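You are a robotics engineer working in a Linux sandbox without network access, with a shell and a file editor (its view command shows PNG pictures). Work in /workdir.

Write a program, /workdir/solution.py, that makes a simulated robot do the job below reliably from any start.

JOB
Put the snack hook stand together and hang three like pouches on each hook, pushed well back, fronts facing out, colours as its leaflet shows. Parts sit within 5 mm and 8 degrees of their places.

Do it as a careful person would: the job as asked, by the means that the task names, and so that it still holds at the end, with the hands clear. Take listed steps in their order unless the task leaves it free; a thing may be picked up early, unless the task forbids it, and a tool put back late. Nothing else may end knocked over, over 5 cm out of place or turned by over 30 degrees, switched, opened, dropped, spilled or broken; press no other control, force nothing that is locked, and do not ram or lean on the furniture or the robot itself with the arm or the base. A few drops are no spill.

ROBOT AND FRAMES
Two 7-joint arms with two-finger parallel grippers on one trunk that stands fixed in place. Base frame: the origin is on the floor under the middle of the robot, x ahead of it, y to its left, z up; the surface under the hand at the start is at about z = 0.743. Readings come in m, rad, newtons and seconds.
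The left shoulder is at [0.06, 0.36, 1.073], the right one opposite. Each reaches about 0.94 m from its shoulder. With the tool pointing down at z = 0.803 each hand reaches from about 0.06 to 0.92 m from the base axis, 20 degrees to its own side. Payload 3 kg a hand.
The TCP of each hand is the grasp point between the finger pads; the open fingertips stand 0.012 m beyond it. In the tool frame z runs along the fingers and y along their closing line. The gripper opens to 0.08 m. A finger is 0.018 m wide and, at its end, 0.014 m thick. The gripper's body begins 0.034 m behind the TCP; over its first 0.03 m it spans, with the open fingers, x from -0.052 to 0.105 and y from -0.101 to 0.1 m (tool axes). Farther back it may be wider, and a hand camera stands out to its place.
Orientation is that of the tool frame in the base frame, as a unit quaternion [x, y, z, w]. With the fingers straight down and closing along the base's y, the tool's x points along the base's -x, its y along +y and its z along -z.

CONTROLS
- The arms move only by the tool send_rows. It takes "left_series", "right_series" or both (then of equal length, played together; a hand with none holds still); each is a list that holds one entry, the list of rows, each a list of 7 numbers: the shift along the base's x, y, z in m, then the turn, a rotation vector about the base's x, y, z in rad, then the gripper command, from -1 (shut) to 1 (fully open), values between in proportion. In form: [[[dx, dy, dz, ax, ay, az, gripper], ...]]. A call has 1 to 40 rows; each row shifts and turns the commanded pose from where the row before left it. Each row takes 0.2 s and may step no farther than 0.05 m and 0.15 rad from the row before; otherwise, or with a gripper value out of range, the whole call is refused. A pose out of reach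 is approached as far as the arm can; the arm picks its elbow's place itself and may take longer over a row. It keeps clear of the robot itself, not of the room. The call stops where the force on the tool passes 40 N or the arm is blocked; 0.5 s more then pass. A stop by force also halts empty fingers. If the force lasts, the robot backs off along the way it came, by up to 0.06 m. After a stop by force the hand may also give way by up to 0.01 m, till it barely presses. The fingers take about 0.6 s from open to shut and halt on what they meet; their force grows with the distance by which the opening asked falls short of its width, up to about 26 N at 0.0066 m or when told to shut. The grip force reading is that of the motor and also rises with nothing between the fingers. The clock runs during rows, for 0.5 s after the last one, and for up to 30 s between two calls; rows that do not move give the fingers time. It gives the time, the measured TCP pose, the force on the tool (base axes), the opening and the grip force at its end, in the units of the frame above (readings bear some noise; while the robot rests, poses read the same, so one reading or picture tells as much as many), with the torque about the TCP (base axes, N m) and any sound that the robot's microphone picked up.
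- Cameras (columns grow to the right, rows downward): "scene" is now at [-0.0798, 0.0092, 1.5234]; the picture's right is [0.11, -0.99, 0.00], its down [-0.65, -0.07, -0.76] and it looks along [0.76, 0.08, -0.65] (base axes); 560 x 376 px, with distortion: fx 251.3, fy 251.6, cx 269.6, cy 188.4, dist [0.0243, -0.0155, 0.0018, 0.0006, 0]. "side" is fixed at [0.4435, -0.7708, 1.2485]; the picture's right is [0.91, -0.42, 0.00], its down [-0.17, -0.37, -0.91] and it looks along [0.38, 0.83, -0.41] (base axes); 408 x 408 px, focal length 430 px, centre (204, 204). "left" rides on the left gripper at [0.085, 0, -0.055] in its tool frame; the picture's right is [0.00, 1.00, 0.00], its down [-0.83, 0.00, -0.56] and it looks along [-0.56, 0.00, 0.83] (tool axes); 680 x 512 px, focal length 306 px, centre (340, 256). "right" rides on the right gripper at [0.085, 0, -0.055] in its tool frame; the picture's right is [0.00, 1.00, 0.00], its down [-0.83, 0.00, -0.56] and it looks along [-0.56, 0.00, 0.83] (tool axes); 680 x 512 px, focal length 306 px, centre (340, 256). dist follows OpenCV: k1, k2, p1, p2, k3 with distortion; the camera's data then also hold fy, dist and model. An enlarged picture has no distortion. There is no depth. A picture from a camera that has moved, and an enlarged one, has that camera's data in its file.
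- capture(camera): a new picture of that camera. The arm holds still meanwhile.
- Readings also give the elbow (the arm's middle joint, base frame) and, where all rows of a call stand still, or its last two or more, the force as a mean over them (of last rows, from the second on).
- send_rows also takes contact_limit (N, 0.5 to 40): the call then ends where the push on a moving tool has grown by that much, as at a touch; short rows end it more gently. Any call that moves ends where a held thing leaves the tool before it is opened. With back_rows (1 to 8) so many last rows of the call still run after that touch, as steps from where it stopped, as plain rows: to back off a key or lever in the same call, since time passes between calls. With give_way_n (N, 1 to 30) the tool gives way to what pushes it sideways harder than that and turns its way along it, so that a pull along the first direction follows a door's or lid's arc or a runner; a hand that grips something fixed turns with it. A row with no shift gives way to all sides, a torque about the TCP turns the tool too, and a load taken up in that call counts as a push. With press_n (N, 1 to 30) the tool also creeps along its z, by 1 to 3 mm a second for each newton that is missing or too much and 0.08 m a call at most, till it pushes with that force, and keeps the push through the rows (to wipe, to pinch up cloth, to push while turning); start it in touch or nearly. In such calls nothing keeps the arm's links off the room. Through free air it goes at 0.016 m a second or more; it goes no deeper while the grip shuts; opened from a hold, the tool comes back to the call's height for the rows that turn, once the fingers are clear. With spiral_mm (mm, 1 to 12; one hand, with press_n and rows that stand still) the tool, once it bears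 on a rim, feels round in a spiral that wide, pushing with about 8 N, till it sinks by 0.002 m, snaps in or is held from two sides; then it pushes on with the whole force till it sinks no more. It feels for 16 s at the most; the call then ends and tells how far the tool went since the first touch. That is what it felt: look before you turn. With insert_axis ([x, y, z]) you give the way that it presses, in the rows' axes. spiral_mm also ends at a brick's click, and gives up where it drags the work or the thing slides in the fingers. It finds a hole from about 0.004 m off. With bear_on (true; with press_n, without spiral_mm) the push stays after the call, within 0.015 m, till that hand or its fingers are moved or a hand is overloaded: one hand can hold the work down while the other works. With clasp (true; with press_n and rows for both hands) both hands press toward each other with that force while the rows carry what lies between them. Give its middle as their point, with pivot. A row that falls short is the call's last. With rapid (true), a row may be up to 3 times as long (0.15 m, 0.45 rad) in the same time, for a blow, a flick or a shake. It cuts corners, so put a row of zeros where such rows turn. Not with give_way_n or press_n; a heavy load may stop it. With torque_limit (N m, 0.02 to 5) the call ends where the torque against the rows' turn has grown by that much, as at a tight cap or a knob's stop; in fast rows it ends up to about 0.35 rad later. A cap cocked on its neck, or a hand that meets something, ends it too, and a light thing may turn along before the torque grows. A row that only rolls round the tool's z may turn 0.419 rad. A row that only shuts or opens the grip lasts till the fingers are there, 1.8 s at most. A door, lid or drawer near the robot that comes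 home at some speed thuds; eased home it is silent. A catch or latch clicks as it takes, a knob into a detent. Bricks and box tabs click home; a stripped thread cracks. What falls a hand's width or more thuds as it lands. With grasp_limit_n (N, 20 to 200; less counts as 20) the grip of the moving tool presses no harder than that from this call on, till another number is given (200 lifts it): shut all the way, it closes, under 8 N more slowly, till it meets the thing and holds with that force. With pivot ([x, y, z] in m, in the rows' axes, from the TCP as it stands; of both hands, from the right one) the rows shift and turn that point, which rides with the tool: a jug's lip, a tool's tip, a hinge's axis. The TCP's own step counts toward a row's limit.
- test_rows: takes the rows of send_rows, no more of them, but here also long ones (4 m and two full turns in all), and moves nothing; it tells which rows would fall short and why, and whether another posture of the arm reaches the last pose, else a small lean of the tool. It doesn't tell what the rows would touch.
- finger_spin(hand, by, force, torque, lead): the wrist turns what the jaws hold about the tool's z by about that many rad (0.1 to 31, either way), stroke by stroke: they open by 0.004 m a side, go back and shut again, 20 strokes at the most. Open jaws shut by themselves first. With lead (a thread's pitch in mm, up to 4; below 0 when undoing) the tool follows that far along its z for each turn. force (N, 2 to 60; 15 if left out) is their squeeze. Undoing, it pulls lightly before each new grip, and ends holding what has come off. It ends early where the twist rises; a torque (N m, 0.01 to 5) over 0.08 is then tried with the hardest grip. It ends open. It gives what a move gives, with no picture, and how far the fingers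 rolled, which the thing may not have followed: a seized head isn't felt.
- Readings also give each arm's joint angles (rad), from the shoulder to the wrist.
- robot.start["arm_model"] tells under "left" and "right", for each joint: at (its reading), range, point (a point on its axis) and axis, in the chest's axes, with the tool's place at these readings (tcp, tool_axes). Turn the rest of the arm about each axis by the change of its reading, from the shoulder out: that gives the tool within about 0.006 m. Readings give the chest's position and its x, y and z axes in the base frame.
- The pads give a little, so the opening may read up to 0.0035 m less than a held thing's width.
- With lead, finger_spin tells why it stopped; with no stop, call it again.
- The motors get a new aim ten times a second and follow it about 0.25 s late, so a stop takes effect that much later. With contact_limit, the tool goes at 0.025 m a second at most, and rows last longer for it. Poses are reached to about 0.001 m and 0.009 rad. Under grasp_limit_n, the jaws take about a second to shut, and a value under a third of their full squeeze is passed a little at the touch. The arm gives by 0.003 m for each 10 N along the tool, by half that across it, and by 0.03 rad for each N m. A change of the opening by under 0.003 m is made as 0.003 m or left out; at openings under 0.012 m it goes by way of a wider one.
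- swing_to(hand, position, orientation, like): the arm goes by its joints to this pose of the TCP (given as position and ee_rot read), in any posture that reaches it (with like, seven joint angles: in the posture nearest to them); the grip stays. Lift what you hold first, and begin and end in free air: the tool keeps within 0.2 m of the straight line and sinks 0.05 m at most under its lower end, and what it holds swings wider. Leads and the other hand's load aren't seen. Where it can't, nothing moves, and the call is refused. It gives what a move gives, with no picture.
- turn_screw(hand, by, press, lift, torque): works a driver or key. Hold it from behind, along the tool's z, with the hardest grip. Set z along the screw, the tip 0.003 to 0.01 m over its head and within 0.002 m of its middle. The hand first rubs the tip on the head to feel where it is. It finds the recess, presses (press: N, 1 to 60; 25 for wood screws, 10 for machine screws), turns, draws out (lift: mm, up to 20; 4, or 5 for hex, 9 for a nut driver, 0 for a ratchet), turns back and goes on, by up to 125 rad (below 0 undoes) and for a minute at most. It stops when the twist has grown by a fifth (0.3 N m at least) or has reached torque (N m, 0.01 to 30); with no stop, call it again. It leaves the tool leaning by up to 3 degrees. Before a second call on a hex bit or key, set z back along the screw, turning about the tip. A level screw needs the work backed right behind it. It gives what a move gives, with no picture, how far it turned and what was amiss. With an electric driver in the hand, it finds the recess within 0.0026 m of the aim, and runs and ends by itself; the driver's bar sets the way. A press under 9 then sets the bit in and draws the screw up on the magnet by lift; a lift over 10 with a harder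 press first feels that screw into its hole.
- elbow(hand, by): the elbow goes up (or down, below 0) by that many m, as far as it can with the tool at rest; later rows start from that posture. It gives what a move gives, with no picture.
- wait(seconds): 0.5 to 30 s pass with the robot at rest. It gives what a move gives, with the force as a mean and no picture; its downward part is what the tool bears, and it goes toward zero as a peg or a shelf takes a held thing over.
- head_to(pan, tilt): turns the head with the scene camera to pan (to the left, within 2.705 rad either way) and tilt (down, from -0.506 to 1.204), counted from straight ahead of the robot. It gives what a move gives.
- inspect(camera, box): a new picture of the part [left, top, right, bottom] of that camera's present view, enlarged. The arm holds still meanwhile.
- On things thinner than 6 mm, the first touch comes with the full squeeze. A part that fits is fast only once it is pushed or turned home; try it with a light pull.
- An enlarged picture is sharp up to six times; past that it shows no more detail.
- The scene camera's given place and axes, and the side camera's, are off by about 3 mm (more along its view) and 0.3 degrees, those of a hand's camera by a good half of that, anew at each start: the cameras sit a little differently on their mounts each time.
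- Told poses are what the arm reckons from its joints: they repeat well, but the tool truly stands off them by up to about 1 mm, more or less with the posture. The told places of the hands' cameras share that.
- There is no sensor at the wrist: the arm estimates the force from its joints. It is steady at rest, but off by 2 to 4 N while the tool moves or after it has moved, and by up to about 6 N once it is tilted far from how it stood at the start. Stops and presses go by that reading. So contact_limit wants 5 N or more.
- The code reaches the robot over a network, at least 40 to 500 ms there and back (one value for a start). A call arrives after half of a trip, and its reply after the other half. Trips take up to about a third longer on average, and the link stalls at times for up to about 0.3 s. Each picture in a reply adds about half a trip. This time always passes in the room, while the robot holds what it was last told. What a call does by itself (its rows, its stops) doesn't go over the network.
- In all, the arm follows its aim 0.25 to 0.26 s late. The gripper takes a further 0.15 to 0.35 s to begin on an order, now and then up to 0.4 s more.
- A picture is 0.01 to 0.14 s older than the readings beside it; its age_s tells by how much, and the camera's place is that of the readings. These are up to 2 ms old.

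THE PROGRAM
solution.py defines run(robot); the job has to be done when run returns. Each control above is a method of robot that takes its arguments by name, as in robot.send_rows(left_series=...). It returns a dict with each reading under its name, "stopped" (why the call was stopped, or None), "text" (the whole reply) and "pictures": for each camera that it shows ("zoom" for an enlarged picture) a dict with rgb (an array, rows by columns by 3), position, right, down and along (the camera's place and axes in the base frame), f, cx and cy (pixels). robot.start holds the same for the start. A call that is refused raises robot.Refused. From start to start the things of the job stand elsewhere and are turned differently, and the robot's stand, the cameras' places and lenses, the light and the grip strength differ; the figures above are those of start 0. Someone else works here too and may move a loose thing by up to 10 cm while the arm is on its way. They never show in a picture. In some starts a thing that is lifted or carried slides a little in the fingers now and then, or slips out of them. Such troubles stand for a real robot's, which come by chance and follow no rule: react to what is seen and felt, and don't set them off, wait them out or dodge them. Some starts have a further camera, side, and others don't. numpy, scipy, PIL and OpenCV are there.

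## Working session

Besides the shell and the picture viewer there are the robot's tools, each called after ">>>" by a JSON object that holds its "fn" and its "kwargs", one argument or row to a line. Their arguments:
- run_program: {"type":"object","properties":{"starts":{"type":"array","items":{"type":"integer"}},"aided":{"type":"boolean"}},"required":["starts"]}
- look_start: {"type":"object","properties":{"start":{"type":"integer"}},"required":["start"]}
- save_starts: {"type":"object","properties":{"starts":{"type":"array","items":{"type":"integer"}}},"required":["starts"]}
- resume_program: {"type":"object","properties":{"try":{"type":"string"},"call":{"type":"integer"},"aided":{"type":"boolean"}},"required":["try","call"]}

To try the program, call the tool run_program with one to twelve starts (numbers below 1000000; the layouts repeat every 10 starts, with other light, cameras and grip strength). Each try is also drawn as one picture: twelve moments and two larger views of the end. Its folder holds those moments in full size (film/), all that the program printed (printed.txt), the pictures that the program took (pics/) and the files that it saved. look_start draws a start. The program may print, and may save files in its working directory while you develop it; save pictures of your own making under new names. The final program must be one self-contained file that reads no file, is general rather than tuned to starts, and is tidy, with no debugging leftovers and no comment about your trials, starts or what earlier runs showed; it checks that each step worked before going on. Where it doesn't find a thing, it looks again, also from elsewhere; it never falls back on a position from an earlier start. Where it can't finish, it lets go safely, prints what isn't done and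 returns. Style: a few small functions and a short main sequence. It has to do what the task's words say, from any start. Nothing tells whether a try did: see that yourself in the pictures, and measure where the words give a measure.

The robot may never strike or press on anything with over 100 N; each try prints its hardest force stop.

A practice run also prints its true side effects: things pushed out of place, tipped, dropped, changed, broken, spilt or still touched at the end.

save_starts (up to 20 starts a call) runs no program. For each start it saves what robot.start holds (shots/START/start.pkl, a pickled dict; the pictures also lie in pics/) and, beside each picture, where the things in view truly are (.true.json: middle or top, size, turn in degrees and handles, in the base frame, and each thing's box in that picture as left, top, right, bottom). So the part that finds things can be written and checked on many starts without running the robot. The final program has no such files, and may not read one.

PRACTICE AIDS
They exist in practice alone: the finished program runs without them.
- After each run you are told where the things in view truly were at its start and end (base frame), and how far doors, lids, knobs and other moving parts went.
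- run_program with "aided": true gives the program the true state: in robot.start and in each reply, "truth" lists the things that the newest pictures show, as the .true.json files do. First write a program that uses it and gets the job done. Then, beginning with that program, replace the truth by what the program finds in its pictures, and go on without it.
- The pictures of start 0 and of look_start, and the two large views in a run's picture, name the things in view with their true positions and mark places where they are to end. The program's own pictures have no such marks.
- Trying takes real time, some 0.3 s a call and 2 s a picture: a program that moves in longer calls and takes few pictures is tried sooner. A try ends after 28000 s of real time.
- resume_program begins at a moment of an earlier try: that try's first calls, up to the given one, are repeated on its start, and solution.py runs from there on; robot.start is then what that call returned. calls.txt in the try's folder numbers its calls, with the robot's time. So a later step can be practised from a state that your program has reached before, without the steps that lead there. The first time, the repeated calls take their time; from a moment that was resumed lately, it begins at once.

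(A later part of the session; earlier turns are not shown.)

View /workdir/v/a.png

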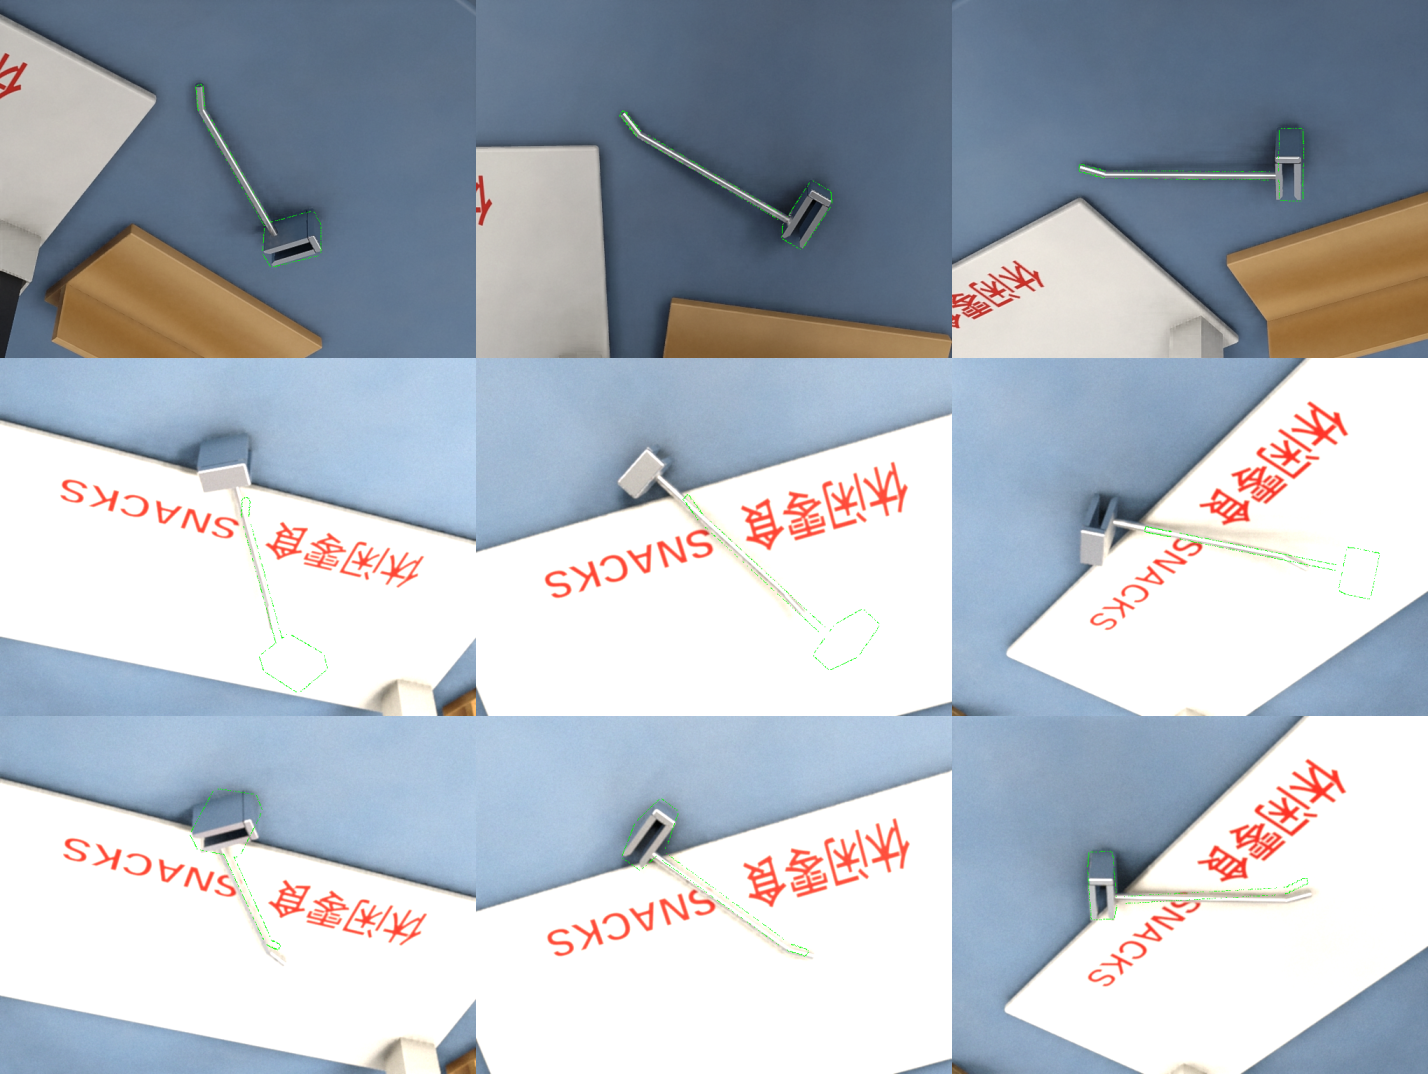

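```bash
cd /workdir && wc -l src/*.py && cat src/a_head.py src/b_things.py
```

```text
   72 src/a_head.py
  152 src/b_things.py
  261 src/c_see.py
  174 src/d_hand.py
  244 src/e_bench.py
  376 src/f_job.py
 1279 total
"""Builds the snack hook stand and hangs three like pouches on each of its hooks.

Lengths are in mm and angles in degrees. A pose is a 4 x 4 matrix in the base frame.
A thing's own x axis points away from the robot, its y to the left and its z up.
"""
from collections import Counter, namedtuple
from functools import cache, partial
from itertools import product

import cv2
import numpy as np
from numpy.linalg import inv, norm
from scipy.spatial.transform import Rotation


class Trouble(Exception):
    """A step did not work."""


# ---------------------------------------------------------------- poses

def at(x=0.0, y=0.0, z=0.0, yaw=0.0, pitch=0.0, roll=0.0):
    pose = np.eye(4)
    if yaw or pitch or roll:
        pose[:3, :3] = Rotation.from_euler("ZYX", [yaw, pitch, roll], degrees=True).as_matrix()
    pose[:3, 3] = x, y, z
    return pose


def hold(x=0.0, y=0.0, z=0.0, lean=0.0, tip=0.0, spin=0.0):
    """A tool pointing down. Lean brings its wrist toward the robot, tip to the right;
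    spin swings its camera from the robot's side round to the right."""
    return at(x, y, z, pitch=-lean, roll=tip) @ at(yaw=spin, pitch=180)


def tiptoe(x, y, z, lean, spin=0):
    """A tool whose fingertips stand at that height."""
    return hold(x, y, z + 12 * np.cos(np.radians(lean)) + 9 * abs(np.sin(np.radians(lean))), lean, spin=spin)


def lookout(point, heading, distance, lean):
    """The tool pose whose camera faces the point from that distance."""
    return at(*point, yaw=heading) @ hold(lean=lean) @ at(0.562 * distance - 85, 0, 55 - 0.827 * distance)


def spot(pose):
    return pose[:3, 3]


def yaw_of(pose):
    return np.degrees(np.arctan2(-pose[0, 1], pose[1, 1]))


def tilt_of(pose):
    return np.degrees(np.arccos(np.clip(pose[2, 2], -1, 1)))


def level(pose):
    return at(*spot(pose), yaw_of(pose))


def carry(pose, points):
    return np.asarray(points) @ pose[:3, :3].T + spot(pose)


def turn_between(start, end):
    return Rotation.from_matrix(end[:3, :3] @ start[:3, :3].T).as_rotvec()


def near(one, other, distance, angle):
    return (norm(spot(one) - spot(other)) <= distance
            and np.degrees(norm(turn_between(one, other))) <= angle)


# ---------------------------------------------------------------- things

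Grip = namedtuple("Grip", "pose width opening squeeze", defaults=[80])


class Shape:
    """A tint and a body of boxes: middle x, y, z, then half sizes. Bulges are boxes without edges.
    Proof is the least score at which it counts as seen."""

    def __init__(self, name, tint, boxes, hole=0, bulges=(), proof=0.3):
        self.name, self.tint, self.hole, self.edged, self.proof = name, tint, hole, len(boxes), proof
        self.boxes, self.pivot = np.array([*boxes, *bulges], float), np.zeros(3)
        self.radius = norm(abs(self.boxes[:, :3]) + self.boxes[:, 3:], axis=1).max()

    def outline(self, width, count, eye=None):
        """Pairs of points just inside and outside the edges; given an eye, of the silhouette."""
        rng = np.random.default_rng(0)
        share = self.boxes[:self.edged, 3:].ravel() ** 0.8
        box, axis = np.divmod(rng.choice(share.size, count, p=share / share.sum()), 3)
        middle, half, along = self.boxes[box, :3], self.boxes[box, 3:], np.eye(3)[axis]
        out = rng.choice([-1, 1], (count, 3)) * (1 - along)
        edge = middle + half * (out + along * rng.uniform(-0.9, 0.9, (count, 1)))
        step = width * rng.uniform(0.2, 1, (count, 1))
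        pairs = np.array([edge - np.minimum(step, half) * out, edge + step * out])
        if eye is not None:
            pairs = pairs[:, ~self.hides(eye, edge + 0.2 * out, np.inf)]
        if self.hole:
            angle = np.linspace(0, 2 * np.pi, count // 8, endpoint=False)
            ring = np.column_stack([0 * angle, np.cos(angle), np.sin(angle)])
            step = np.minimum(step[:len(ring)], self.hole)
            pairs = np.hstack([pairs, [ring * (self.hole + step), ring * (self.hole - step)]])
        return pairs

    def hides(self, eye, points, depth):
        """Which rays from the eye through the points meet the body within that depth."""
        rays = (points - eye)[:, None] + 1e-9
        middle, half = (self.boxes[:, :3] - eye) / rays, self.boxes[:, 3:] / abs(rays)
        enter, leave = (middle - half).max(2), (middle + half).min(2)
        return ((enter < leave) & (enter < depth) & (leave > 0)).any(1)

    def bounds(self, pose):
        """Middles and half sizes of the upright boxes that enclose its boxes at that pose."""
        return carry(pose, self.boxes[:, :3]), self.boxes[:, 3:] @ abs(pose[:3, :3]).T

    def lowest(self, pose):
        return np.subtract(*self.bounds(pose))[:, 2].min()


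class Part(Shape):
    """A shape that gets picked up: by a usual grip where it stands, by a handle (the best first) where
    it has fallen. Its first box is the main one, and its twins are the moves that leave it the same.
    Set down with a tilt up to its sway, it rights itself."""

    def __init__(self, name, tint, boxes, usual, handles, twins=(at(),), sway=0, **details):
        super().__init__(name, tint, boxes, **details)
        self.usual, self.handles, self.twins, self.pivot = usual, handles, twins, self.boxes[0, :3]
        topple = at(roll=90) if self.boxes[0, 3] > self.boxes[0, 4] else at(pitch=90)
        self.attitudes = {"ready": at(), "standing": at(), "on one side": topple, "on the other": inv(topple)}
        self.sways = [at(pitch=pitch) for pitch in {0, -sway, sway}]


class Thing:
    """A shape at a pose. It is not sure while it is handled or missing."""

    def __init__(self, shape, pose):
        self.shape, self.pose, self.home = shape, pose, pose
        self.sure, self.mounted = True, False

    def middle(self):
        return carry(self.pose, self.shape.pivot)

    def twins(self):
        return sorted((self.pose @ twin for twin in self.shape.twins), key=lambda pose: -pose[0, 0])

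    def hides(self, eye, points, depth):
        return self.shape.hides(carry(inv(self.pose), eye), carry(inv(self.pose), points), depth)

    def apart(self, other, gap):
        middle, half = other.shape.bounds(inv(self.pose) @ other.pose)
        boxes = self.shape.boxes[:, None]
        return (abs(boxes[..., :3] - middle) > boxes[..., 3:] + half + gap).any(2)

    def meets(self, other, gap):
        if norm(spot(self.pose) - spot(other.pose)) > self.shape.radius + other.shape.radius + gap:
            return False
        apart = self.apart(other, gap)
        return not (apart.all() or (apart | other.apart(self, gap).T).all())


@cache
def gripper(opening):
    fingers = [(0, side * (opening / 2 + y), z, half_x, half_y, half_z) for side in (-1, 1)
               for y, z, half_x, half_y, half_z in ((7, 2.5, 9, 7, 9.5), (18, -21, 11, 10, 14))]
    body = [(0, 0, -70, 21, 102, 36), (-41, 0, -65, 11, 30, 17), (0, 0, -185, 50, 50, 79)]
    camera = [(91, 0, -67, 17, 16, 17), (50, 0, -80, 30, 16, 10)]
    return Shape("gripper", None, fingers + body + camera)


def pads(opening):
    return Shape("finger pad", "black",
                 [(0.2, side * (opening / 2 + 5), 2.55, 8.85, 4.67, 7.45) for side in (-1, 1)])


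def handles(axis, width, points, squeeze=80):
    """The grips from all round that close along that axis on one of the points."""
    turn = {"x": at(yaw=90), "y": at(), "z": at(roll=90)}[axis]
    return [Grip(at(*point) @ turn @ hold(lean=lean, spin=spin), width, min(width + 22, 80), squeeze)
            for point, lean, spin in product(points, range(-180, 180, 9), (0, 180))]


def pouch(tint):
    pinch = hold(0, -18, -4, tip=18, spin=90) @ at(z=-12)
    return Part(tint + " pouch", tint, [(0, 0, -43, 1, 33, 57)], hole=6, bulges=[(0, 0, -62, 9.5, 20, 25)],
                usual=[Grip(at(z=-100, pitch=-lean) @ at(z=100) @ pinch, 1.8, 28) for lean in range(7)],
                handles=handles("y", 66, [(0, 0, -42), (0, 0, -80)], squeeze=14)
                + handles("x", 1.8, [(0, -19, -4), (0, 19, -4)]) + handles("y", 66, [(0, 0, 0)], squeeze=6))


SOCKETS = (-135, 135)
SEATS = (80, 0, -80)
TABLE = Shape("table", None, [(800, 0, -50, 2000, 2000, 50)])
LINK = Shape("arm", None, [(0, 0, 0, 60, 60, 60)])
HOLDER = Shape("holder", "wood", [(0, 0, 6, 35, 60, 6)] + [(0, y, 24, 14, 14, 12) for y in (-30, 30)])
REST = Shape("hook rest", "wood", [(-20, 0, 4, 40, 75, 4), (0, 0, 26, 2.5, 75, 19)])
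CARTON = Shape("carton", "wood", [(0, 0, -90, 70, 114, 14)])
BANNER = Shape("carton's banner", "red", [(-70, 0, -90, 3, 114, 14)])
BASE = Shape("base", "grey", [(0, 0, 4, 75, 150, 4)] + [(50, y, 23, 11.5, 11.5, 15) for y in SOCKETS])
POSTS = Shape("pair of uprights", "black", [(50, y, 123, 8, 8, 85) for y in SOCKETS])
UPRIGHT = Part("upright", "black", [(0, 0, 100, 8, 8, 100)],
               usual=[Grip(hold(z=188, lean=32), 16, 36)],
               handles=handles("y", 16, [(0, 0, 180), (0, 0, 150), (0, 0, 110)]),
               twins=[at(0, 0, z, yaw, 0, roll) for yaw in (0, 90, 180, 270) for z, roll in ((0, 0), (200, 180))])
BAR = Part("cross bar", "red", [(0, 0, 14.1, 2.5, 124, 11.9)]
           + [(0, y, 13.75, 11.5, 11.5, 13.75) for y in SOCKETS]
           + [(0, y + lug, 29, 2.5, 1.5, 3) for y in SEATS for lug in (-15, 15)],
           usual=[Grip(hold(z=22, tip=-14, spin=-90), 4.8, 30)],
           handles=handles("y", 34.6, [(0, y, 32) for y in (0, 80, -80)])
           + handles("y", 23, [(9, y, 14) for y in SOCKETS])
           + handles("z", 23.8, [(0, y, 14) for y in SEATS]) + handles("x", 4.8, [(0, y, 14) for y in SEATS]),
           twins=[at(), at(yaw=180)], sway=18, proof=0.5)
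HOOK = Part("hook", "steel", [(-49.5, 0, 0, 44, 1.4, 1.4), (0, 0, 8, 5.75, 11, 14)]
            + [(-93 - x, 0, 0.4 * x, 1.25, 1.3, 1.3) for x in np.arange(1.25, 12, 2.5)],
            usual=[Grip(hold(z=23, tip=-22, spin=-90), 11.3, 30)],
            handles=handles("x", 11.3, [(0, 0, 19), (0, -8, 12), (0, 8, 12)])
            + handles("y", 22, [(0, 0, 10)]) + handles("z", 28, [(0, 0, 8)])
            + [grip for axis in "yz" for grip in handles(axis, 2.8, [(-30, 0, 0), (-75, 0, 0)])],
            sway=18, proof=0.5)
TIP = Shape("hook's tip", "steel", [(-75.5, 0, 0, 17.5, 1.4, 1.4), *HOOK.boxes[2:]], proof=0.55)
POUCHES = {tint: pouch(tint) for tint in ("green", "red", "yellow")}
HEADERS = {tint: Shape(tint + " pouch", tint, [(0, 0, -4, 1, 33, 18)], hole=6, proof=0.2) for tint in POUCHES}
```

```bash
cd /workdir && cat src/c_see.py
```

```text
# ---------------------------------------------------------------- seeing

HUES = {"red": (358, 18, 0.15), "yellow": (45, 18, 0.45), "green": (105, 40, 0.2), "wood": (32, 16, 0.25)}
CORNERS = np.array(list(product((-1, 1), repeat=3)))
QUARTER_TURNS = Rotation.create_group("O")


def ramp(value, low, high):
    return np.clip((value - low) / (high - low), 0, 1)


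def read(image, pixels):
    return cv2.remap(image, *pixels, cv2.INTER_LINEAR, borderMode=cv2.BORDER_REPLICATE)


def contrast(colours, others):
    return ramp(abs(colours - others) @ np.ones(3, np.float32), 0, 0.3)


def greyness(shades):
    red, green, blue = cv2.split(shades)
    light = np.maximum(np.maximum(red, green), blue)
    return ramp((light - np.minimum(np.minimum(red, green), blue)) / (light + 0.02), 0.22, 0.1)


class View:
    """A picture with its camera's pose, and the things (screens) that hide parts of it."""

    def __init__(self, picture, shift=0.0, white=1.0, screens=()):
        self.rgb = (picture["rgb"] / white).astype(np.float32)
        self.shade = np.sqrt(self.rgb)
        self.eye = 1000 * np.array(picture["position"]) + shift
        self.axes = np.column_stack([picture[key] for key in ("right", "down", "along")])
        self.focal, self.centre = float(picture["f"]), np.array([picture["cx"], picture["cy"]])
        self.size = np.array(self.rgb.shape[1::-1])
        self.screens, self.tints = screens, {}

    def pixels(self, points):
        seen = (points - self.eye) @ self.axes
        return seen[..., :2] * self.focal / np.maximum(seen[..., 2:], 1) + self.centre

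    def shows(self, points, tint="any"):
        """Which points are in plain view, and not in front of a screen of that tint."""
        shown = (abs(self.pixels(points) - self.size / 2) < self.size / 2 - 2).all(1)
        for screen in self.screens:
            shown &= ~screen.hides(self.eye, points, np.inf if screen.shape.tint == tint else 1)
        return shown

    def project(self, poses, points):
        """The columns and the rows at which a thing's points show, for each of its poses."""
        seen = self.axes.T @ (np.asarray(poses) - at(*self.eye) + at())[:, :3]
        points = np.vstack([np.transpose(points), np.ones(len(points))])
        seen = np.float32(seen.swapaxes(0, 1)) @ np.float32(points)
        return seen[:2] * (self.focal / np.maximum(seen[2], 1)) + np.float32(self.centre - 0.5)[:, None, None]

    def tint(self, name):
        """How well each pixel has that tint, from 0 to 1. For steel, how much it is a thin line."""
        if name not in self.tints:
            hue, strength, light = cv2.split(cv2.cvtColor(self.rgb + 0.02, cv2.COLOR_RGB2HSV))
            dark = ramp(light, 0.62, 0.35)
            if name == "black":
                share = dark * ramp(strength, 0.6, 0.4)
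            elif name == "grey":
                share = (1 - dark) * ramp(strength, 0.27, 0.1)
            elif name == "steel":
                ground = cv2.medianBlur(np.uint8(np.minimum(160 * self.shade, 255)), 11) / np.float32(160)
                line = abs(cv2.GaussianBlur(self.shade, (3, 3), 0.6) - ground)
                line -= 0.7 * cv2.morphologyEx(ground, cv2.MORPH_GRADIENT, np.ones((7, 7)))
                share = ramp(line.sum(2), 0.04, 0.12) * ramp(strength, 0.35, 0.2) * (light > 0.25)
                share = cv2.dilate(share * (cv2.blur(self.tint("red"), (5, 5)) < 0.05), np.ones((3, 3)))
            else:
                middle, span, least = HUES[name]
                off = abs((hue - middle + 180) % 360 - 180)
                share = ramp(off, span, 0.6 * span) * ramp(strength, least, least + 0.25)
            self.tints[name] = share.astype(np.float32)
        return self.tints[name]

    def spare(self, tint):
        """The same, with the known things of that tint blotted out."""
        image = np.pad(self.tint(tint)[1:-1, 1:-1], 1)
        for screen in self.screens:
            for box in screen.shape.boxes if screen.shape.tint in (tint, None) else ():
                corners = self.pixels(carry(screen.pose, box[:3] + (box[3:] + 3) * CORNERS))
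                cv2.fillConvexPoly(image, cv2.convexHull(np.int32(corners.clip(-9999, 9999))), 0)
        return image


def match(shape, poses, view, pairs, wary=True):
    """For each pose, the sum over the pairs of how the tint falls off from inside to outside.
    Bare steel has no tint of its own, so any change of colour counts there; a wary match
    also wants grey inside and no change along the edge."""
    inner, outer = (view.project(poses, points) for points in pairs)
    if shape.tint != "steel":
        return (read(view.tint(shape.tint), inner) - read(view.tint(shape.tint), outer)).sum(1)
    inside = read(view.shade, inner)
    score = contrast(inside, read(view.shade, outer))
    if wary:
        middle, (right, down) = (inner + outer) / 2, (outer - inner) / 2
        along = (read(view.shade, middle + step) for step in ([down, -right], [-down, right]))
        score = 2.4 * (score * greyness(inside) - contrast(*along))
    return score.sum(1)


def around(guess, steps, pivot=np.zeros(3)):
    """Poses at these steps (x, y, z, then turns about x, y, z) from the guess, in its own axes."""
    moves = np.tile(np.eye(4), (len(steps), 1, 1))
    moves[:, :3, :3] = Rotation.from_rotvec(steps[:, 3:], degrees=True).as_matrix()
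    moves[:, :3, 3] = steps[:, :3] + pivot - moves[:, :3, :3] @ pivot
    return guess @ moves


def fit(shape, guess, views, doubt, wary=False):
    """The pose near the guess whose silhouette suits the views best, and how well (0 to 1)."""
    rng = np.random.default_rng(0)
    doubt = np.array(doubt, float)
    grain = min(norm(view.eye - spot(guess)) / view.focal for view in views)
    pose, best, scatter = guess, np.zeros(6), np.eye(6)
    for width in np.geomspace(max(1.5 * doubt[:3].max(), 3 * grain), max(0.8, 2 * grain), 3):
        sights = []
        for view in views:
            pairs = shape.outline(width, 1200, carry(inv(pose), view.eye))
            pairs = pairs[:, view.shows(carry(pose, pairs[0])) & view.shows(carry(pose, pairs[1]), shape.tint)]
            sights += [(view, pairs)] * (pairs.size > 0)
        count = sum(pairs.shape[1] for _, pairs in sights)
        if count < 20:
            return guess, 0.0
        for _ in range(6):
            tries = rng.multivariate_normal(best, scatter, 300)
            poses = around(guess, tries * doubt, shape.pivot)
            scores = sum(match(shape, poses, *sight, wary) for sight in sights) / count
            elite = np.argsort(0.004 * (tries ** 2).sum(1) - scores)[:40]
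            spread, best = tries[elite] - best, tries[elite[:15]].mean(0)
            scatter = 1.5 * spread.T @ spread / len(elite) + 1e-4 * np.eye(6)
        pose = around(guess, best[None] * doubt, shape.pivot)[0]
        scatter = 4 * scatter + 0.03 * np.eye(6)
    return pose, float(scores[elite[0]])


def refit(shape, guess, views, doubt):
    pose, score = fit(shape, guess, views, doubt)
    if score < shape.proof:
        raise Trouble(f"the {shape.name} is not where it should be")
    return pose


def register(view, shape, pose, point):
    """Shifts the view to show a fixed thing just at that pose, which cancels its errors at the point."""
    seen, score = fit(shape, pose, [view], (2, 2, 1, 0, 0, 0.3))
    if score > 0.35:
        view.eye = view.eye + point - carry(seen @ inv(pose), point)
    return score > 0.35


def shortlist(shape, poses, views, width, count, spacing=30):
    """The best few of many poses, no two of them at the same spot."""
    (inner, outer), scores = shape.outline(width, 160), np.zeros(len(poses))
    for view in views:
        image = view.spare(shape.tint)
        for some in np.array_split(np.arange(len(poses)), 100):
            scores[some] += (read(image, view.project(poses[some], inner))
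                             - read(image, view.project(poses[some], outer))).sum(1)
    middles = poses[:, :3, :3] @ shape.pivot + poses[:, :3, 3]
    for _ in range(count):
        yield poses[scores.argmax()]
        scores[norm(middles - middles[scores.argmax()], axis=1) < spacing] = -np.inf


def ranked(shape, guesses, views, doubt):
    """The fits from these guesses, best first; what is largely hidden counts for less."""
    fits, body = [], shape.outline(1, 160)[0]
    for guess in guesses:
        pose, score = fit(shape, guess, views, doubt, wary=True)
        shown = np.mean([view.shows(carry(pose, body)) for view in views])
        fits.append((pose, score * min(1, 1.5 * shown)))
    return sorted(fits, key=lambda item: -item[1])


def search(shape, views, z, y_range, count=1, step=8):
    """Where such things stand at that height, facing the robot more or less."""
    grid = np.arange(470, 1050, step), np.arange(*y_range, step), z, 0, 0, np.arange(-48, 49, 8)
    poses = around(at(), np.array(np.meshgrid(*grid), float).reshape(6, -1).T)
    found = []
    for pose, score in ranked(shape, shortlist(shape, poses, views, 1.2 * step, count + 4), views,
                              (6, 6, 0, 0, 0, 5)):
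        if score > shape.proof and not any(near(pose, other, 70, 180) for other in found):
            found.append(pose)
    return found


def within_reach(points):
    return abs(points[..., 0] - 730) < 250


def fallen_poses(shape, views, ground, radius):
    """Likely poses of a thing that lies anyhow near that point of the table. They are grown
    from points that have its tint in all views that show them."""
    rng, count = np.random.default_rng(0), 200000
    points = ground + rng.uniform((-radius, -radius, 2), (radius, radius, 16), (1000, 1000, 3))
    points[..., 2] += 200 * rng.random(1000) ** 6
    tinted = [read(view.spare(shape.tint), np.float32(view.pixels(points).T)).T > 0.5 for view in views]
    points, votes = points[sum(tinted) > 1], sum(tinted)[sum(tinted) > 1]
    points = points[(votes >= sum(view.shows(points, shape.tint) for view in views)) & within_reach(points)]
    if not len(points):
        return []
    askew = rng.normal(0, 0.5, (count, 3)) * (rng.random((count, 1)) < 0.3)
    turns = (Rotation.from_rotvec(askew) * Rotation.from_rotvec(rng.uniform(0, (0, 0, np.pi), (count, 3)))
             * QUARTER_TURNS[rng.integers(24, size=count)])
    spots = rng.choice(points, count) - turns.apply(rng.choice(shape.outline(20, 300)[0], count))
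    poses = around(at(), np.hstack([spots, turns.as_rotvec(degrees=True)]))
    for width, kept in ((14, 200), (10, 80), (7, 40), (5, 25)):
        steps = rng.normal(0, loose(shape, width / 2), (count // 5 // kept, 6))
        poses = np.vstack([around(pose, steps * rng.random((len(steps), 1)), shape.pivot)
                           for pose in shortlist(shape, poses, views, width, kept, 15)])
    return list(shortlist(shape, poses, views, 5, 6))


def flips(shape, pose):
    """The poses that a part which lies along the same line may have."""
    axis = shape.boxes[0, 3:].argmax()
    turns = QUARTER_TURNS[abs(QUARTER_TURNS.as_matrix()[:, axis, axis]) > 0.5].as_rotvec(degrees=True)
    return around(pose, np.hstack([0 * turns, turns]), shape.pivot)


def loose(shape, distance):
    """The doubt about a part whose ends may be off by that distance in any direction."""
    half = shape.boxes[0, 3:]
    return np.r_[[distance] * 3, np.degrees(distance / np.maximum(np.sqrt(half @ half - half ** 2), 30))]


def right_way_round(pose, views):
    """A pouch's pose, turned so that its plain end is the top and its white labels are at the back."""
    def colours(view, patch):
        return (read(view.rgb, view.project([pose], patch))[0] + 0.02)[view.shows(carry(pose, patch))]

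    def plainness(view, top):
        seen = colours(view, list(product([0], [*range(-24, -9), *range(10, 25)], range(top - 22, top))))
        return -np.log((seen / seen.sum(1, keepdims=True)).std(0).sum()) if len(seen) > 400 else np.nan

    if np.nansum([plainness(view, -72) - plainness(view, 8) for view in views]) > 2:
        pose = pose @ at(z=-86, roll=180)
    votes = pose[0, 0]
    for view in views:
        eye = carry(inv(pose), view.eye)
        seen = colours(view, list(product([8 * np.sign(eye[0])], range(-16, 17), range(-75, -64))))
        votes += np.where(seen.min(1) > 0.75 * seen.max(1), 1, -1).sum() * (eye[0] / norm(eye)) ** 3
    return pose if votes > 0 else pose @ at(yaw=180)


def leaflet_votes(view):
    """The order of the colours, from the robot's left, in each drawing of the filled stand."""
    masks = {tint: view.tint(tint) > 0.5 for tint in POUCHES}
    inked = cv2.dilate(np.any(list(masks.values()), axis=0).astype(np.uint8), np.ones((3, 3)))
    count, labels, boxes, _ = cv2.connectedComponentsWithStats(inked)
    votes = Counter()
    for label in range(1, count):
        columns = {tint: np.nonzero(mask & (labels == label))[1] for tint, mask in masks.items()}
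        if boxes[label, 2:4].max() < 0.2 * view.focal and min(map(len, columns.values())) > 25:
            votes[tuple(sorted(columns, key=lambda tint: -np.median(columns[tint])))] += 1
    return votes
```

```bash
cd /workdir && cat src/d_hand.py
```

```text
# ---------------------------------------------------------------- a hand

class Hand:
    def __init__(self, robot, side):
        self.robot, self.side, self.sign = robot, side, 1 if side == "left" else -1
        self.shoulder = np.array([60, 360 * self.sign, 1073])
        self.opening, self.offset, self.white = 80, np.zeros(3), np.ones(3)
        self.load = self.grasp = self.last_grip = self.lens = self.lens_pose = None
        self.note(robot.start)

    def note(self, reply):
        self.pose = at(*1000 * np.array(reply[self.side + "_position"]))
        self.pose[:3, :3] = Rotation.from_quat(reply[self.side + "_ee_rot"]).as_matrix()
        self.width = 1000 * reply[self.side + "_grip_width"]
        self.twisted = abs(reply[self.side + "_joint angles"][2]) > 0.9
        if self.load:
            self.load.pose = self.pose @ inv(self.grasp)
        return reply

    def wrist(self, pose):
        behind = carry(pose, [0, 0, -207])
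        across = np.cross(np.cross(pose[:3, 2], self.shoulder - behind), pose[:3, 2])
        return behind + 88 * across / norm(across)

    def slack(self, pose):
        """How much farther than to this pose the arm could stretch."""
        return 719 - norm(self.wrist(pose) - self.shoulder)

    def reaches(self, pose):
        x, y, _ = self.wrist(pose) - self.shoulder
        return (self.slack(pose) > 6
                and abs(np.degrees(self.split(pose)[6] - np.arctan2(y, x)) + 45 * self.sign) < 155)

    def bodies(self, poses, opening=None):
        """The hand at each of these poses: as it is, or empty and with that opening."""
        for pose in poses:
            yield Thing(gripper(round(opening or self.width)), pose)
            wrist = self.wrist(pose)
            yield from (Thing(LINK, at(*wrist + part * (self.shoulder - wrist))) for part in (0, 0.15))
            if self.load and not opening:
                yield Thing(self.load.shape, pose @ inv(self.grasp))

    def split(self, pose):
        """Position, tilt and spin, the spin counted within the wrist's range."""
        turn = Rotation.from_matrix(pose[:3, :3] * (-1, 1, -1))
        low = -np.pi * (1 + self.sign / 4)
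        spin = (2 * np.arctan2(*turn.as_quat()[2:]) - low) % (2 * np.pi) + low
        return np.r_[spot(pose), (turn * Rotation.from_rotvec([0, 0, -spin])).as_rotvec(), spin]

    @staticmethod
    def join(parts):
        pose = at(*parts[:3])
        pose[:3, :3] = Rotation.from_rotvec(parts[3:6]).as_matrix()
        return pose @ hold(spin=np.degrees(parts[6]))

    def path(self, corners, step=40, turn=0.145):
        poses, corners = [corners[0]], [self.split(corner) for corner in corners]
        for start, change in zip(corners, np.diff(corners, axis=0)):
            count = int(max(norm(change[:3]) / step, (norm(change[3:6]) + abs(change[6])) / turn)) + 1
            poses += [self.join(start + change * (k + 1) / count) for k in range(count)]
        return poses

    def series(self, poses):
        rows = [[*(spot(b) - spot(a)) / 1000, *turn_between(a, b), self.opening / 40 - 1]
                for a, b in zip(poses, poses[1:])]
        return {self.side + "_series": [np.array(rows).tolist()]}

    def can_follow(self, corners):
        try:
            reply = self.robot.test_rows(**self.series(self.path([self.pose, *corners], 400, 0.8)))
        except self.robot.Refused:
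            return False
        return "fall short" not in reply["text"]

    def send(self, poses, **limits):
        """Goes through the poses and tells whether a touch ended that."""
        for first in range(0, len(poses) - 1, 40):
            reply = self.robot.send_rows(**self.series(poses[first:first + 41]), **limits)
            stopped = self.note(reply)["stopped"]
            if self.load and (self.width < self.opening + 0.8 or "left the tool" in str(stopped)):
                name, self.load = self.load.shape.name, None
                raise Trouble(f"the {name} slipped out of the fingers")
            if stopped and not limits:
                raise Trouble(stopped)
            if stopped:
                return True
        return False

    def move(self, goal, step=40, **limits):
        return self.send(self.path([self.pose, goal], step), **limits)

    def slide_with(self, right, middle, shift, turn):
        """Clasps what lies between this hand and the right one, moves its middle and lets go."""
        step = [*shift / 25000, 0, 0, np.radians(turn) / 25, 1]
        rows = [[[0] * 6 + [1]] * 12 + [np.array(step).tolist()] * 25]
        reply = self.robot.send_rows(left_series=rows, right_series=rows, clasp=True, press_n=20,
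                                     pivot=((middle - spot(right.pose)) / 1000).tolist())
        for hand in (self, right):
            hand.note(reply)
            hand.move(at(y=12 * hand.sign) @ hand.pose, 4)
            hand.rise(50, 15)

    def untwist(self):
        """Swings the elbow back on top, which has wandered sideways over many moves."""
        self.note(self.robot.swing_to(hand=self.side, position=(spot(self.pose) / 1000).tolist(),
                                      orientation=[0, 1, 0, 0], like=[0, 0, 0, 2, 0, 1, 0]))

    def follow(self, corners):
        for corner in corners:
            if not near(corner, self.pose, 5, 3):
                self.move(corner, 30 if self.load else 45)

    def trim(self, goal, step=15):
        for _ in range(3):
            if not near(self.pose, goal, 0.6, 0.25):
                self.move(goal, step)
        if not near(self.pose, goal, 3, 2):
            raise Trouble(f"the {self.side} hand fell short")

    def rise(self, height, step=40):
        self.move(at(z=height) @ self.pose, step)

    def feel(self, goal, height=12):
        """Sinks slowly from that height through the goal, and tells whether it touched."""
        self.trim(at(z=height) @ goal)
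        return self.move(at(z=-6) @ goal, 2, contact_limit=5)

    def grip(self, opening):
        if opening != self.opening:
            self.opening = opening
            self.send([self.pose] * 4)

    def take(self, thing, grip):
        thing.sure, self.last_grip = False, grip
        self.grip(max(grip.width - grip.squeeze, 0))
        leeway = 1 + grip.width / 20
        if not (self.opening + 1 if self.opening else grip.width - leeway) < self.width < grip.width + leeway:
            raise Trouble(f"the grasp missed the {thing.shape.name}")
        self.load, self.grasp = thing, inv(thing.pose) @ self.pose

    def release(self, clearance, height):
        width = max(self.width, self.last_grip.width)
        self.load = self.last_grip = None
        self.grip(min(width + clearance, 80))
        self.rise(height, height / 4)

    def calibrate(self):
        """Learns the camera's colour cast, and where it truly sits, from the open fingers."""
        self.grip(80)
        picture = self.robot.capture(camera=self.side)["pictures"][self.side]
        self.lens, self.lens_pose = View(picture), self.pose
        flanks = [(9, side * y, z) for side in (-1, 1) for y, z in ((52, 0), (52, 4), (57, -18), (59, -22))]
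        self.white = np.median(read(self.lens.rgb, self.lens.project([self.pose], flanks))[0], axis=0)
        seen = refit(pads(self.width), self.pose, [View(picture, 0, self.white)], (2.5, 2, 2.5, 0, 0, 0))
        self.offset = spot(inv(seen) @ self.pose)

    def look(self, point=None, radius=0, screens=()):
        """A view, enlarged about the point if one is given."""
        if point is None:
            picture = self.robot.capture(camera=self.side)["pictures"][self.side]
        else:
            lens, point = self.lens, carry(self.lens_pose @ inv(self.pose), point)
            part = radius * lens.focal / ((point - lens.eye) @ lens.axes[:, 2]) / lens.size[1]
            half = lens.size * np.clip(part, 0.1, 0.5)
            middle = np.clip(lens.pixels(point), half, lens.size - half)
            box = [int(edge) for edge in (*(middle - half), *(middle + half))]
            picture = self.robot.inspect(camera=self.side, box=box)["pictures"]["zoom"]
        return View(picture, self.pose[:3, :3] @ self.offset, self.white, [self.screen(), *screens])

    def screen(self):
        boxes = gripper(round(self.width)).boxes[:5] + (0, 0, 0, 2, 1.5, 1.5)
        return Thing(Shape("gripper", None, boxes), self.pose)
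```

```bash
cd /workdir && cat src/e_bench.py
```

```text
# ---------------------------------------------------------------- both hands among the things

HEADROOM = 285
READY, ANYHOW = ["ready"], ["ready", "standing", "on one side", "on the other"]
SKEWS = [at(yaw=yaw, roll=roll) for yaw, roll in product((0, -22, 22), repeat=2) if yaw or roll]


class Bench:
    """The table, the things known to be on it, and the two hands."""

    def __init__(self, robot):
        self.left, self.right = self.hands = Hand(robot, "left"), Hand(robot, "right")
        self.table, self.things, self.base = 743, [], Thing(BASE, at())
        self.setbacks = 0

    def other(self, hand):
        return self.left if hand is self.right else self.right

    def hand_for(self, thing):
        return self.right if thing.shape.hole else self.left

    def known(self, but=None):
        return [thing for thing in self.things if thing.sure and thing is not but]

    def clear(self, bodies, gap, but=None):
        obstacles = [Thing(TABLE, at(z=self.table)), *self.known(but)]
        return not any(body.meets(obstacle, gap) for body in bodies for obstacle in obstacles)

    def door(self, hand, pose, opening=None, but=None):
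        """From where the hand can go straight up: that pose, or one drawn out from under the hooks."""
        for door in (at(x=-back) @ pose for back in range(0, 240, 20)):
            if not self.clear(hand.bodies([door], opening), 0, but):
                return None
            if self.clear(hand.bodies([at(z=z) @ door for z in range(25, 250, 25)], opening), 3, but):
                return door
        return None

    def raised(self, hand, pose, height):
        pose = at(z=max(0, self.table + height - spot(pose)[2])) @ pose
        while hand.slack(pose) < 4:
            pose[:2, 3] += 0.01 * (hand.shoulder - spot(pose))[:2]
        return pose

    def route(self, hand, goal, lowest=HEADROOM):
        """The corners of a clear way to the goal: out, up, across, down and in."""
        doors = [end if (door := self.door(hand, end)) is None else door for end in (hand.pose, goal)]
        for height in range(0 if hand.load else lowest, 500, 30):
            across = [self.raised(hand, door, height) for door in doors]
            if self.clear(hand.bodies(hand.path(across, 25)[1:-1]), 12):
                return [doors[0], *across, doors[1], goal]
        raise Trouble(f"the {hand.side} hand has no clear way")

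    def stand_aside(self, hand):
        hand.follow(self.route(hand, hold(520, 520 * hand.sign, self.table + 360)))
        if hand.twisted and not hand.load:
            hand.untwist()

    def travel(self, hand, goal, lowest=HEADROOM):
        if not near(goal, hand.pose, 5, 3):
            if hand.twisted and not hand.load:
                self.stand_aside(hand)
            other, route = self.other(hand), self.route(hand, goal, lowest)
            passing = product(hand.bodies(hand.path([hand.pose, *route])), other.bodies([other.pose]))
            if any(mine.meets(its, 20) for mine, its in passing):
                self.stand_aside(other)
            hand.follow(route)

    def both(self, point=None, radius=0, screens=()):
        return [hand.look(point, radius, [self.other(hand).screen(), *screens]) for hand in self.hands]

    def look_round(self, point, radius, lean=10):
        """Views of the point from both sides and from above."""
        hand, views = self.left if point[1] > 50 else self.right, []
        aim = np.clip(point, (590, -600, self.table), (950, 700, self.table + 150))
        if norm(spot(self.other(hand).pose)[:2] - point[:2]) < 400:
            self.stand_aside(self.other(hand))
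        for heading, slant in ((35, lean), (0, -18), (-35, lean)):
            self.travel(hand, self.raised(hand, lookout(aim, heading, 430, slant), 0), 260)
            hand.grip(80)
            views.append(hand.look(point, radius, self.known()))
        return views

    def sightings(self, thing, guesses, views):
        """The fits of a missing thing that put it to rest on something, and not in another's place."""
        def possible(other):
            alike = [it.middle() - other.middle() for it in self.known() if it.shape is thing.shape]
            return (other.middle()[2] > self.table - 3 and not self.clear([other], 8)
                    and all(norm(offset) > 14 for offset in alike))

        return [(pose, score) for pose, score in ranked(thing.shape, guesses, views, loose(thing.shape, 4))
                if possible(Thing(thing.shape, pose))]

    def examine(self, thing):
        """Learns from close views exactly how the thing lies."""
        shape, thing.sure, score = thing.shape, False, 0
        views = self.look_round(thing.middle(), shape.boxes[0, 3:].max() + 45)
        guesses = [thing.pose, *fallen_poses(shape, views, np.r_[thing.middle()[:2], self.table], 80)]
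        for _ in range(3):
            for thing.pose, score in self.sightings(thing, guesses, views)[:1]:
                guesses = flips(shape, thing.pose)
        if shape.hole:
            thing.pose = right_way_round(thing.pose, views)
        thing.sure = score > shape.proof
        return thing.sure

    def track_down(self, thing, hints):
        """Looks for a missing thing: where it was last, then where it came from, then all over."""
        shape, last, home = thing.shape, thing.middle()[:2], spot(thing.home)[:2]
        hints, examined = [thing.pose, thing.home, *hints], []
        for where, lean in ((0.8 * last + 0.2 * home, 10), (0.2 * last + 0.8 * home, 0), (last, -5),
                            ((700, -350), 0), ((700, 50), 10), ((700, 450), 0)):
            ground = np.r_[where, self.table]
            views = self.look_round(ground, 400, lean)
            for pose, score in self.sightings(thing, hints + fallen_poses(shape, views, ground, 280), views)[:3]:
                thing.pose = pose
                if score > 0.8 * shape.proof and all(norm(thing.middle() - it) > 30 for it in examined):
                    examined.append(thing.middle())
                    if self.examine(thing):
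                        return
        thing.pose = hints[0]
        raise Trouble(f"the {shape.name} was not found")

    def suits(self, hand, tool, grip, but=None, gap=3):
        """Whether the hand can come to that pose, and shut and open there."""
        return (hand.reaches(tool)
                and all(self.clear(hand.bodies([tool], width), gap, but) for width in (grip.opening, grip.width + 9))
                and self.door(hand, at(z=35) @ tool, grip.opening, but) is not None)

    def usual_grip(self, thing, pose):
        """The usual grip that would take the thing at that pose, if there is one."""
        grips = thing.shape.usual if tilt_of(pose) < 12 else []
        return next((grip for grip in grips
                     if self.suits(self.hand_for(thing), level(pose) @ grip.pose, grip, thing)), None)

    def places(self, thing, attitude):
        """Free places where the thing can rest that way, the handiest first."""
        turn = thing.shape.attitudes[attitude]
        settled = at(*-carry(turn, thing.shape.pivot)[:2], -thing.shape.lowest(turn)) @ turn
        spots = [at(x, y, self.table) for x, y in product((610, 660, 710), range(-450, 551, 75))]
        spots.sort(key=lambda it: norm(spot(it) - thing.middle()) - 3 * min(it[0, 3], 660))
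        places = [it @ at(yaw=yaw) @ settled for it in (self.base.pose @ at(-45, 0, 8), *spots)
                  for yaw in sorted(range(-150, 181, 30), key=abs)]
        gap = 15 if attitude in READY else 35
        return [place for place in places
                if self.clear([Thing(thing.shape, at(z=gap + 1) @ place)], gap, thing)
                and (attitude not in READY or self.usual_grip(thing, place))]

    def shifts(self, thing, places, attitudes, skews, gap=3):
        """The ways to take the thing by a handle and rest it elsewhere, the steepest grips first.
        Fingers that come a little askew square it up as they shut."""
        options, rng = [], np.random.default_rng(self.setbacks)
        for (rank, grip), attitude in product(enumerate(thing.shape.handles), attitudes):
            after = tilt_of(thing.shape.attitudes[attitude] @ grip.pose)
            for pose, skew in product(thing.twins(), skews) if after > 115 else ():
                tool = pose @ grip.pose @ skew
                merit = (min(tilt_of(tool), after + 10) + 10 * tool[2, 0] + 200 * np.trace(skew)
                         - rank / 7 + 8 * self.setbacks * rng.random())
                options += [(merit, tool, grip, attitude)] * int(tilt_of(tool) > 115)
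        for (_, tool, grip, attitude), hand in product(sorted(options, key=lambda it: -it[0]), self.hands):
            lift = next((z for z in (4, 9, 14) if self.suits(hand, at(z=z) @ tool, grip, gap=gap)), None)
            if lift and self.door(hand, at(z=lift) @ tool @ at(z=-35), grip.opening) is not None:
                pose = tool @ inv(grip.pose)
                grip = grip._replace(pose=inv(pose) @ at(z=lift) @ tool)
                for place in places(attitude):
                    if gripper(round(grip.opening)).lowest(place @ grip.pose) < self.table + 3:
                        break
                    if self.suits(hand, place @ grip.pose, grip, thing):
                        yield hand, pose, grip, place

    def plan_shift(self, thing):
        """A hand, pose, grip and place that stand the thing up, or else lay it where that can be done."""
        def leads_on(place):
            if id(place) not in verdicts:
                thing.pose, before = place, thing.pose
                verdicts[id(place)] = self.usual_grip(thing, place) or any(self.shifts(thing, places, READY, sways))
                thing.pose = before
            return verdicts[id(place)]

        def followed(hand, tool):
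            return hand.can_follow([self.raised(hand, tool, HEADROOM), tool])

        places, sways, verdicts = cache(partial(self.places, thing)), thing.shape.sways, {}
        for attitudes, skews, gap in ((READY, sways, 3), (ANYHOW, sways + SKEWS, 3), (ANYHOW, sways + SKEWS, -4)):
            for hand, pose, grip, place in self.shifts(thing, places, attitudes, skews, gap):
                if (gap < 0 or leads_on(place)) and all(followed(hand, end @ grip.pose) for end in (pose, place)):
                    return hand, pose, grip, place
        raise Trouble(f"the {thing.shape.name} lies where it cannot be gripped")

    def put_down(self, hand, place):
        thing = hand.load
        self.travel(hand, at(z=35) @ place @ hand.grasp)
        if hand.feel(place @ hand.grasp, 35):
            hand.rise(1)
        hand.release(16, 35)
        thing.pose = place

    def shift(self, thing):
        hand, pose, grip, place = self.plan_shift(thing)
        hand.grip(grip.opening)
        self.travel(hand, pose @ grip.pose @ at(z=-35))
        hand.trim(pose @ grip.pose @ at(z=-35))
        thing.pose, thing.sure = pose, False
        if any(hand.move(at(z=z) @ pose @ grip.pose, 2, contact_limit=5) for z in (0, -6)):
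            hand.rise(1.5)
        hand.take(thing, grip)
        hand.rise(35, 8)
        self.put_down(hand, place)
        if not self.examine(thing):
            raise Trouble(f"the {thing.shape.name} did not stay where it was put")

    def make_ready(self, thing):
        """Gets the thing to stand where a usual grip can take it, and returns that grip."""
        for _ in range(4):
            for pose in thing.twins():
                if grip := self.usual_grip(thing, pose):
                    thing.pose = pose
                    return grip
            self.shift(thing)
        raise Trouble(f"the {thing.shape.name} would not stand up")

    def pick(self, hand, thing, grip):
        shape = HEADERS[thing.shape.tint] if thing.shape.hole else thing.shape
        hand.grip(grip.opening)
        self.travel(hand, self.raised(hand, level(thing.pose) @ at(-35, 0, 80) @ grip.pose, 0))
        thing.sure = False
        view = hand.look(screens=self.known())
        pose = level(refit(shape, thing.pose, [view], (2.5, 2.5, 0.5, 0, 0, 2)))
        hand.trim(at(z=30) @ pose @ grip.pose)
        hand.trim(pose @ grip.pose, 8)
        thing.pose = hand.pose @ inv(thing.shape.usual[0].pose)
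        hand.take(thing, grip)
        hand.rise(55, 12)

    def fetch(self, thing, goal, watch):
        """Brings the thing to the goal in its usual grip, with the other hand watching from that pose."""
        hand = self.hand_for(thing)
        if not hand.load:
            grip = self.make_ready(thing)
            self.travel(self.other(hand), watch)
            self.pick(hand, thing, grip)
        self.travel(hand, goal @ hand.grasp)
        self.travel(self.other(hand), watch)
```

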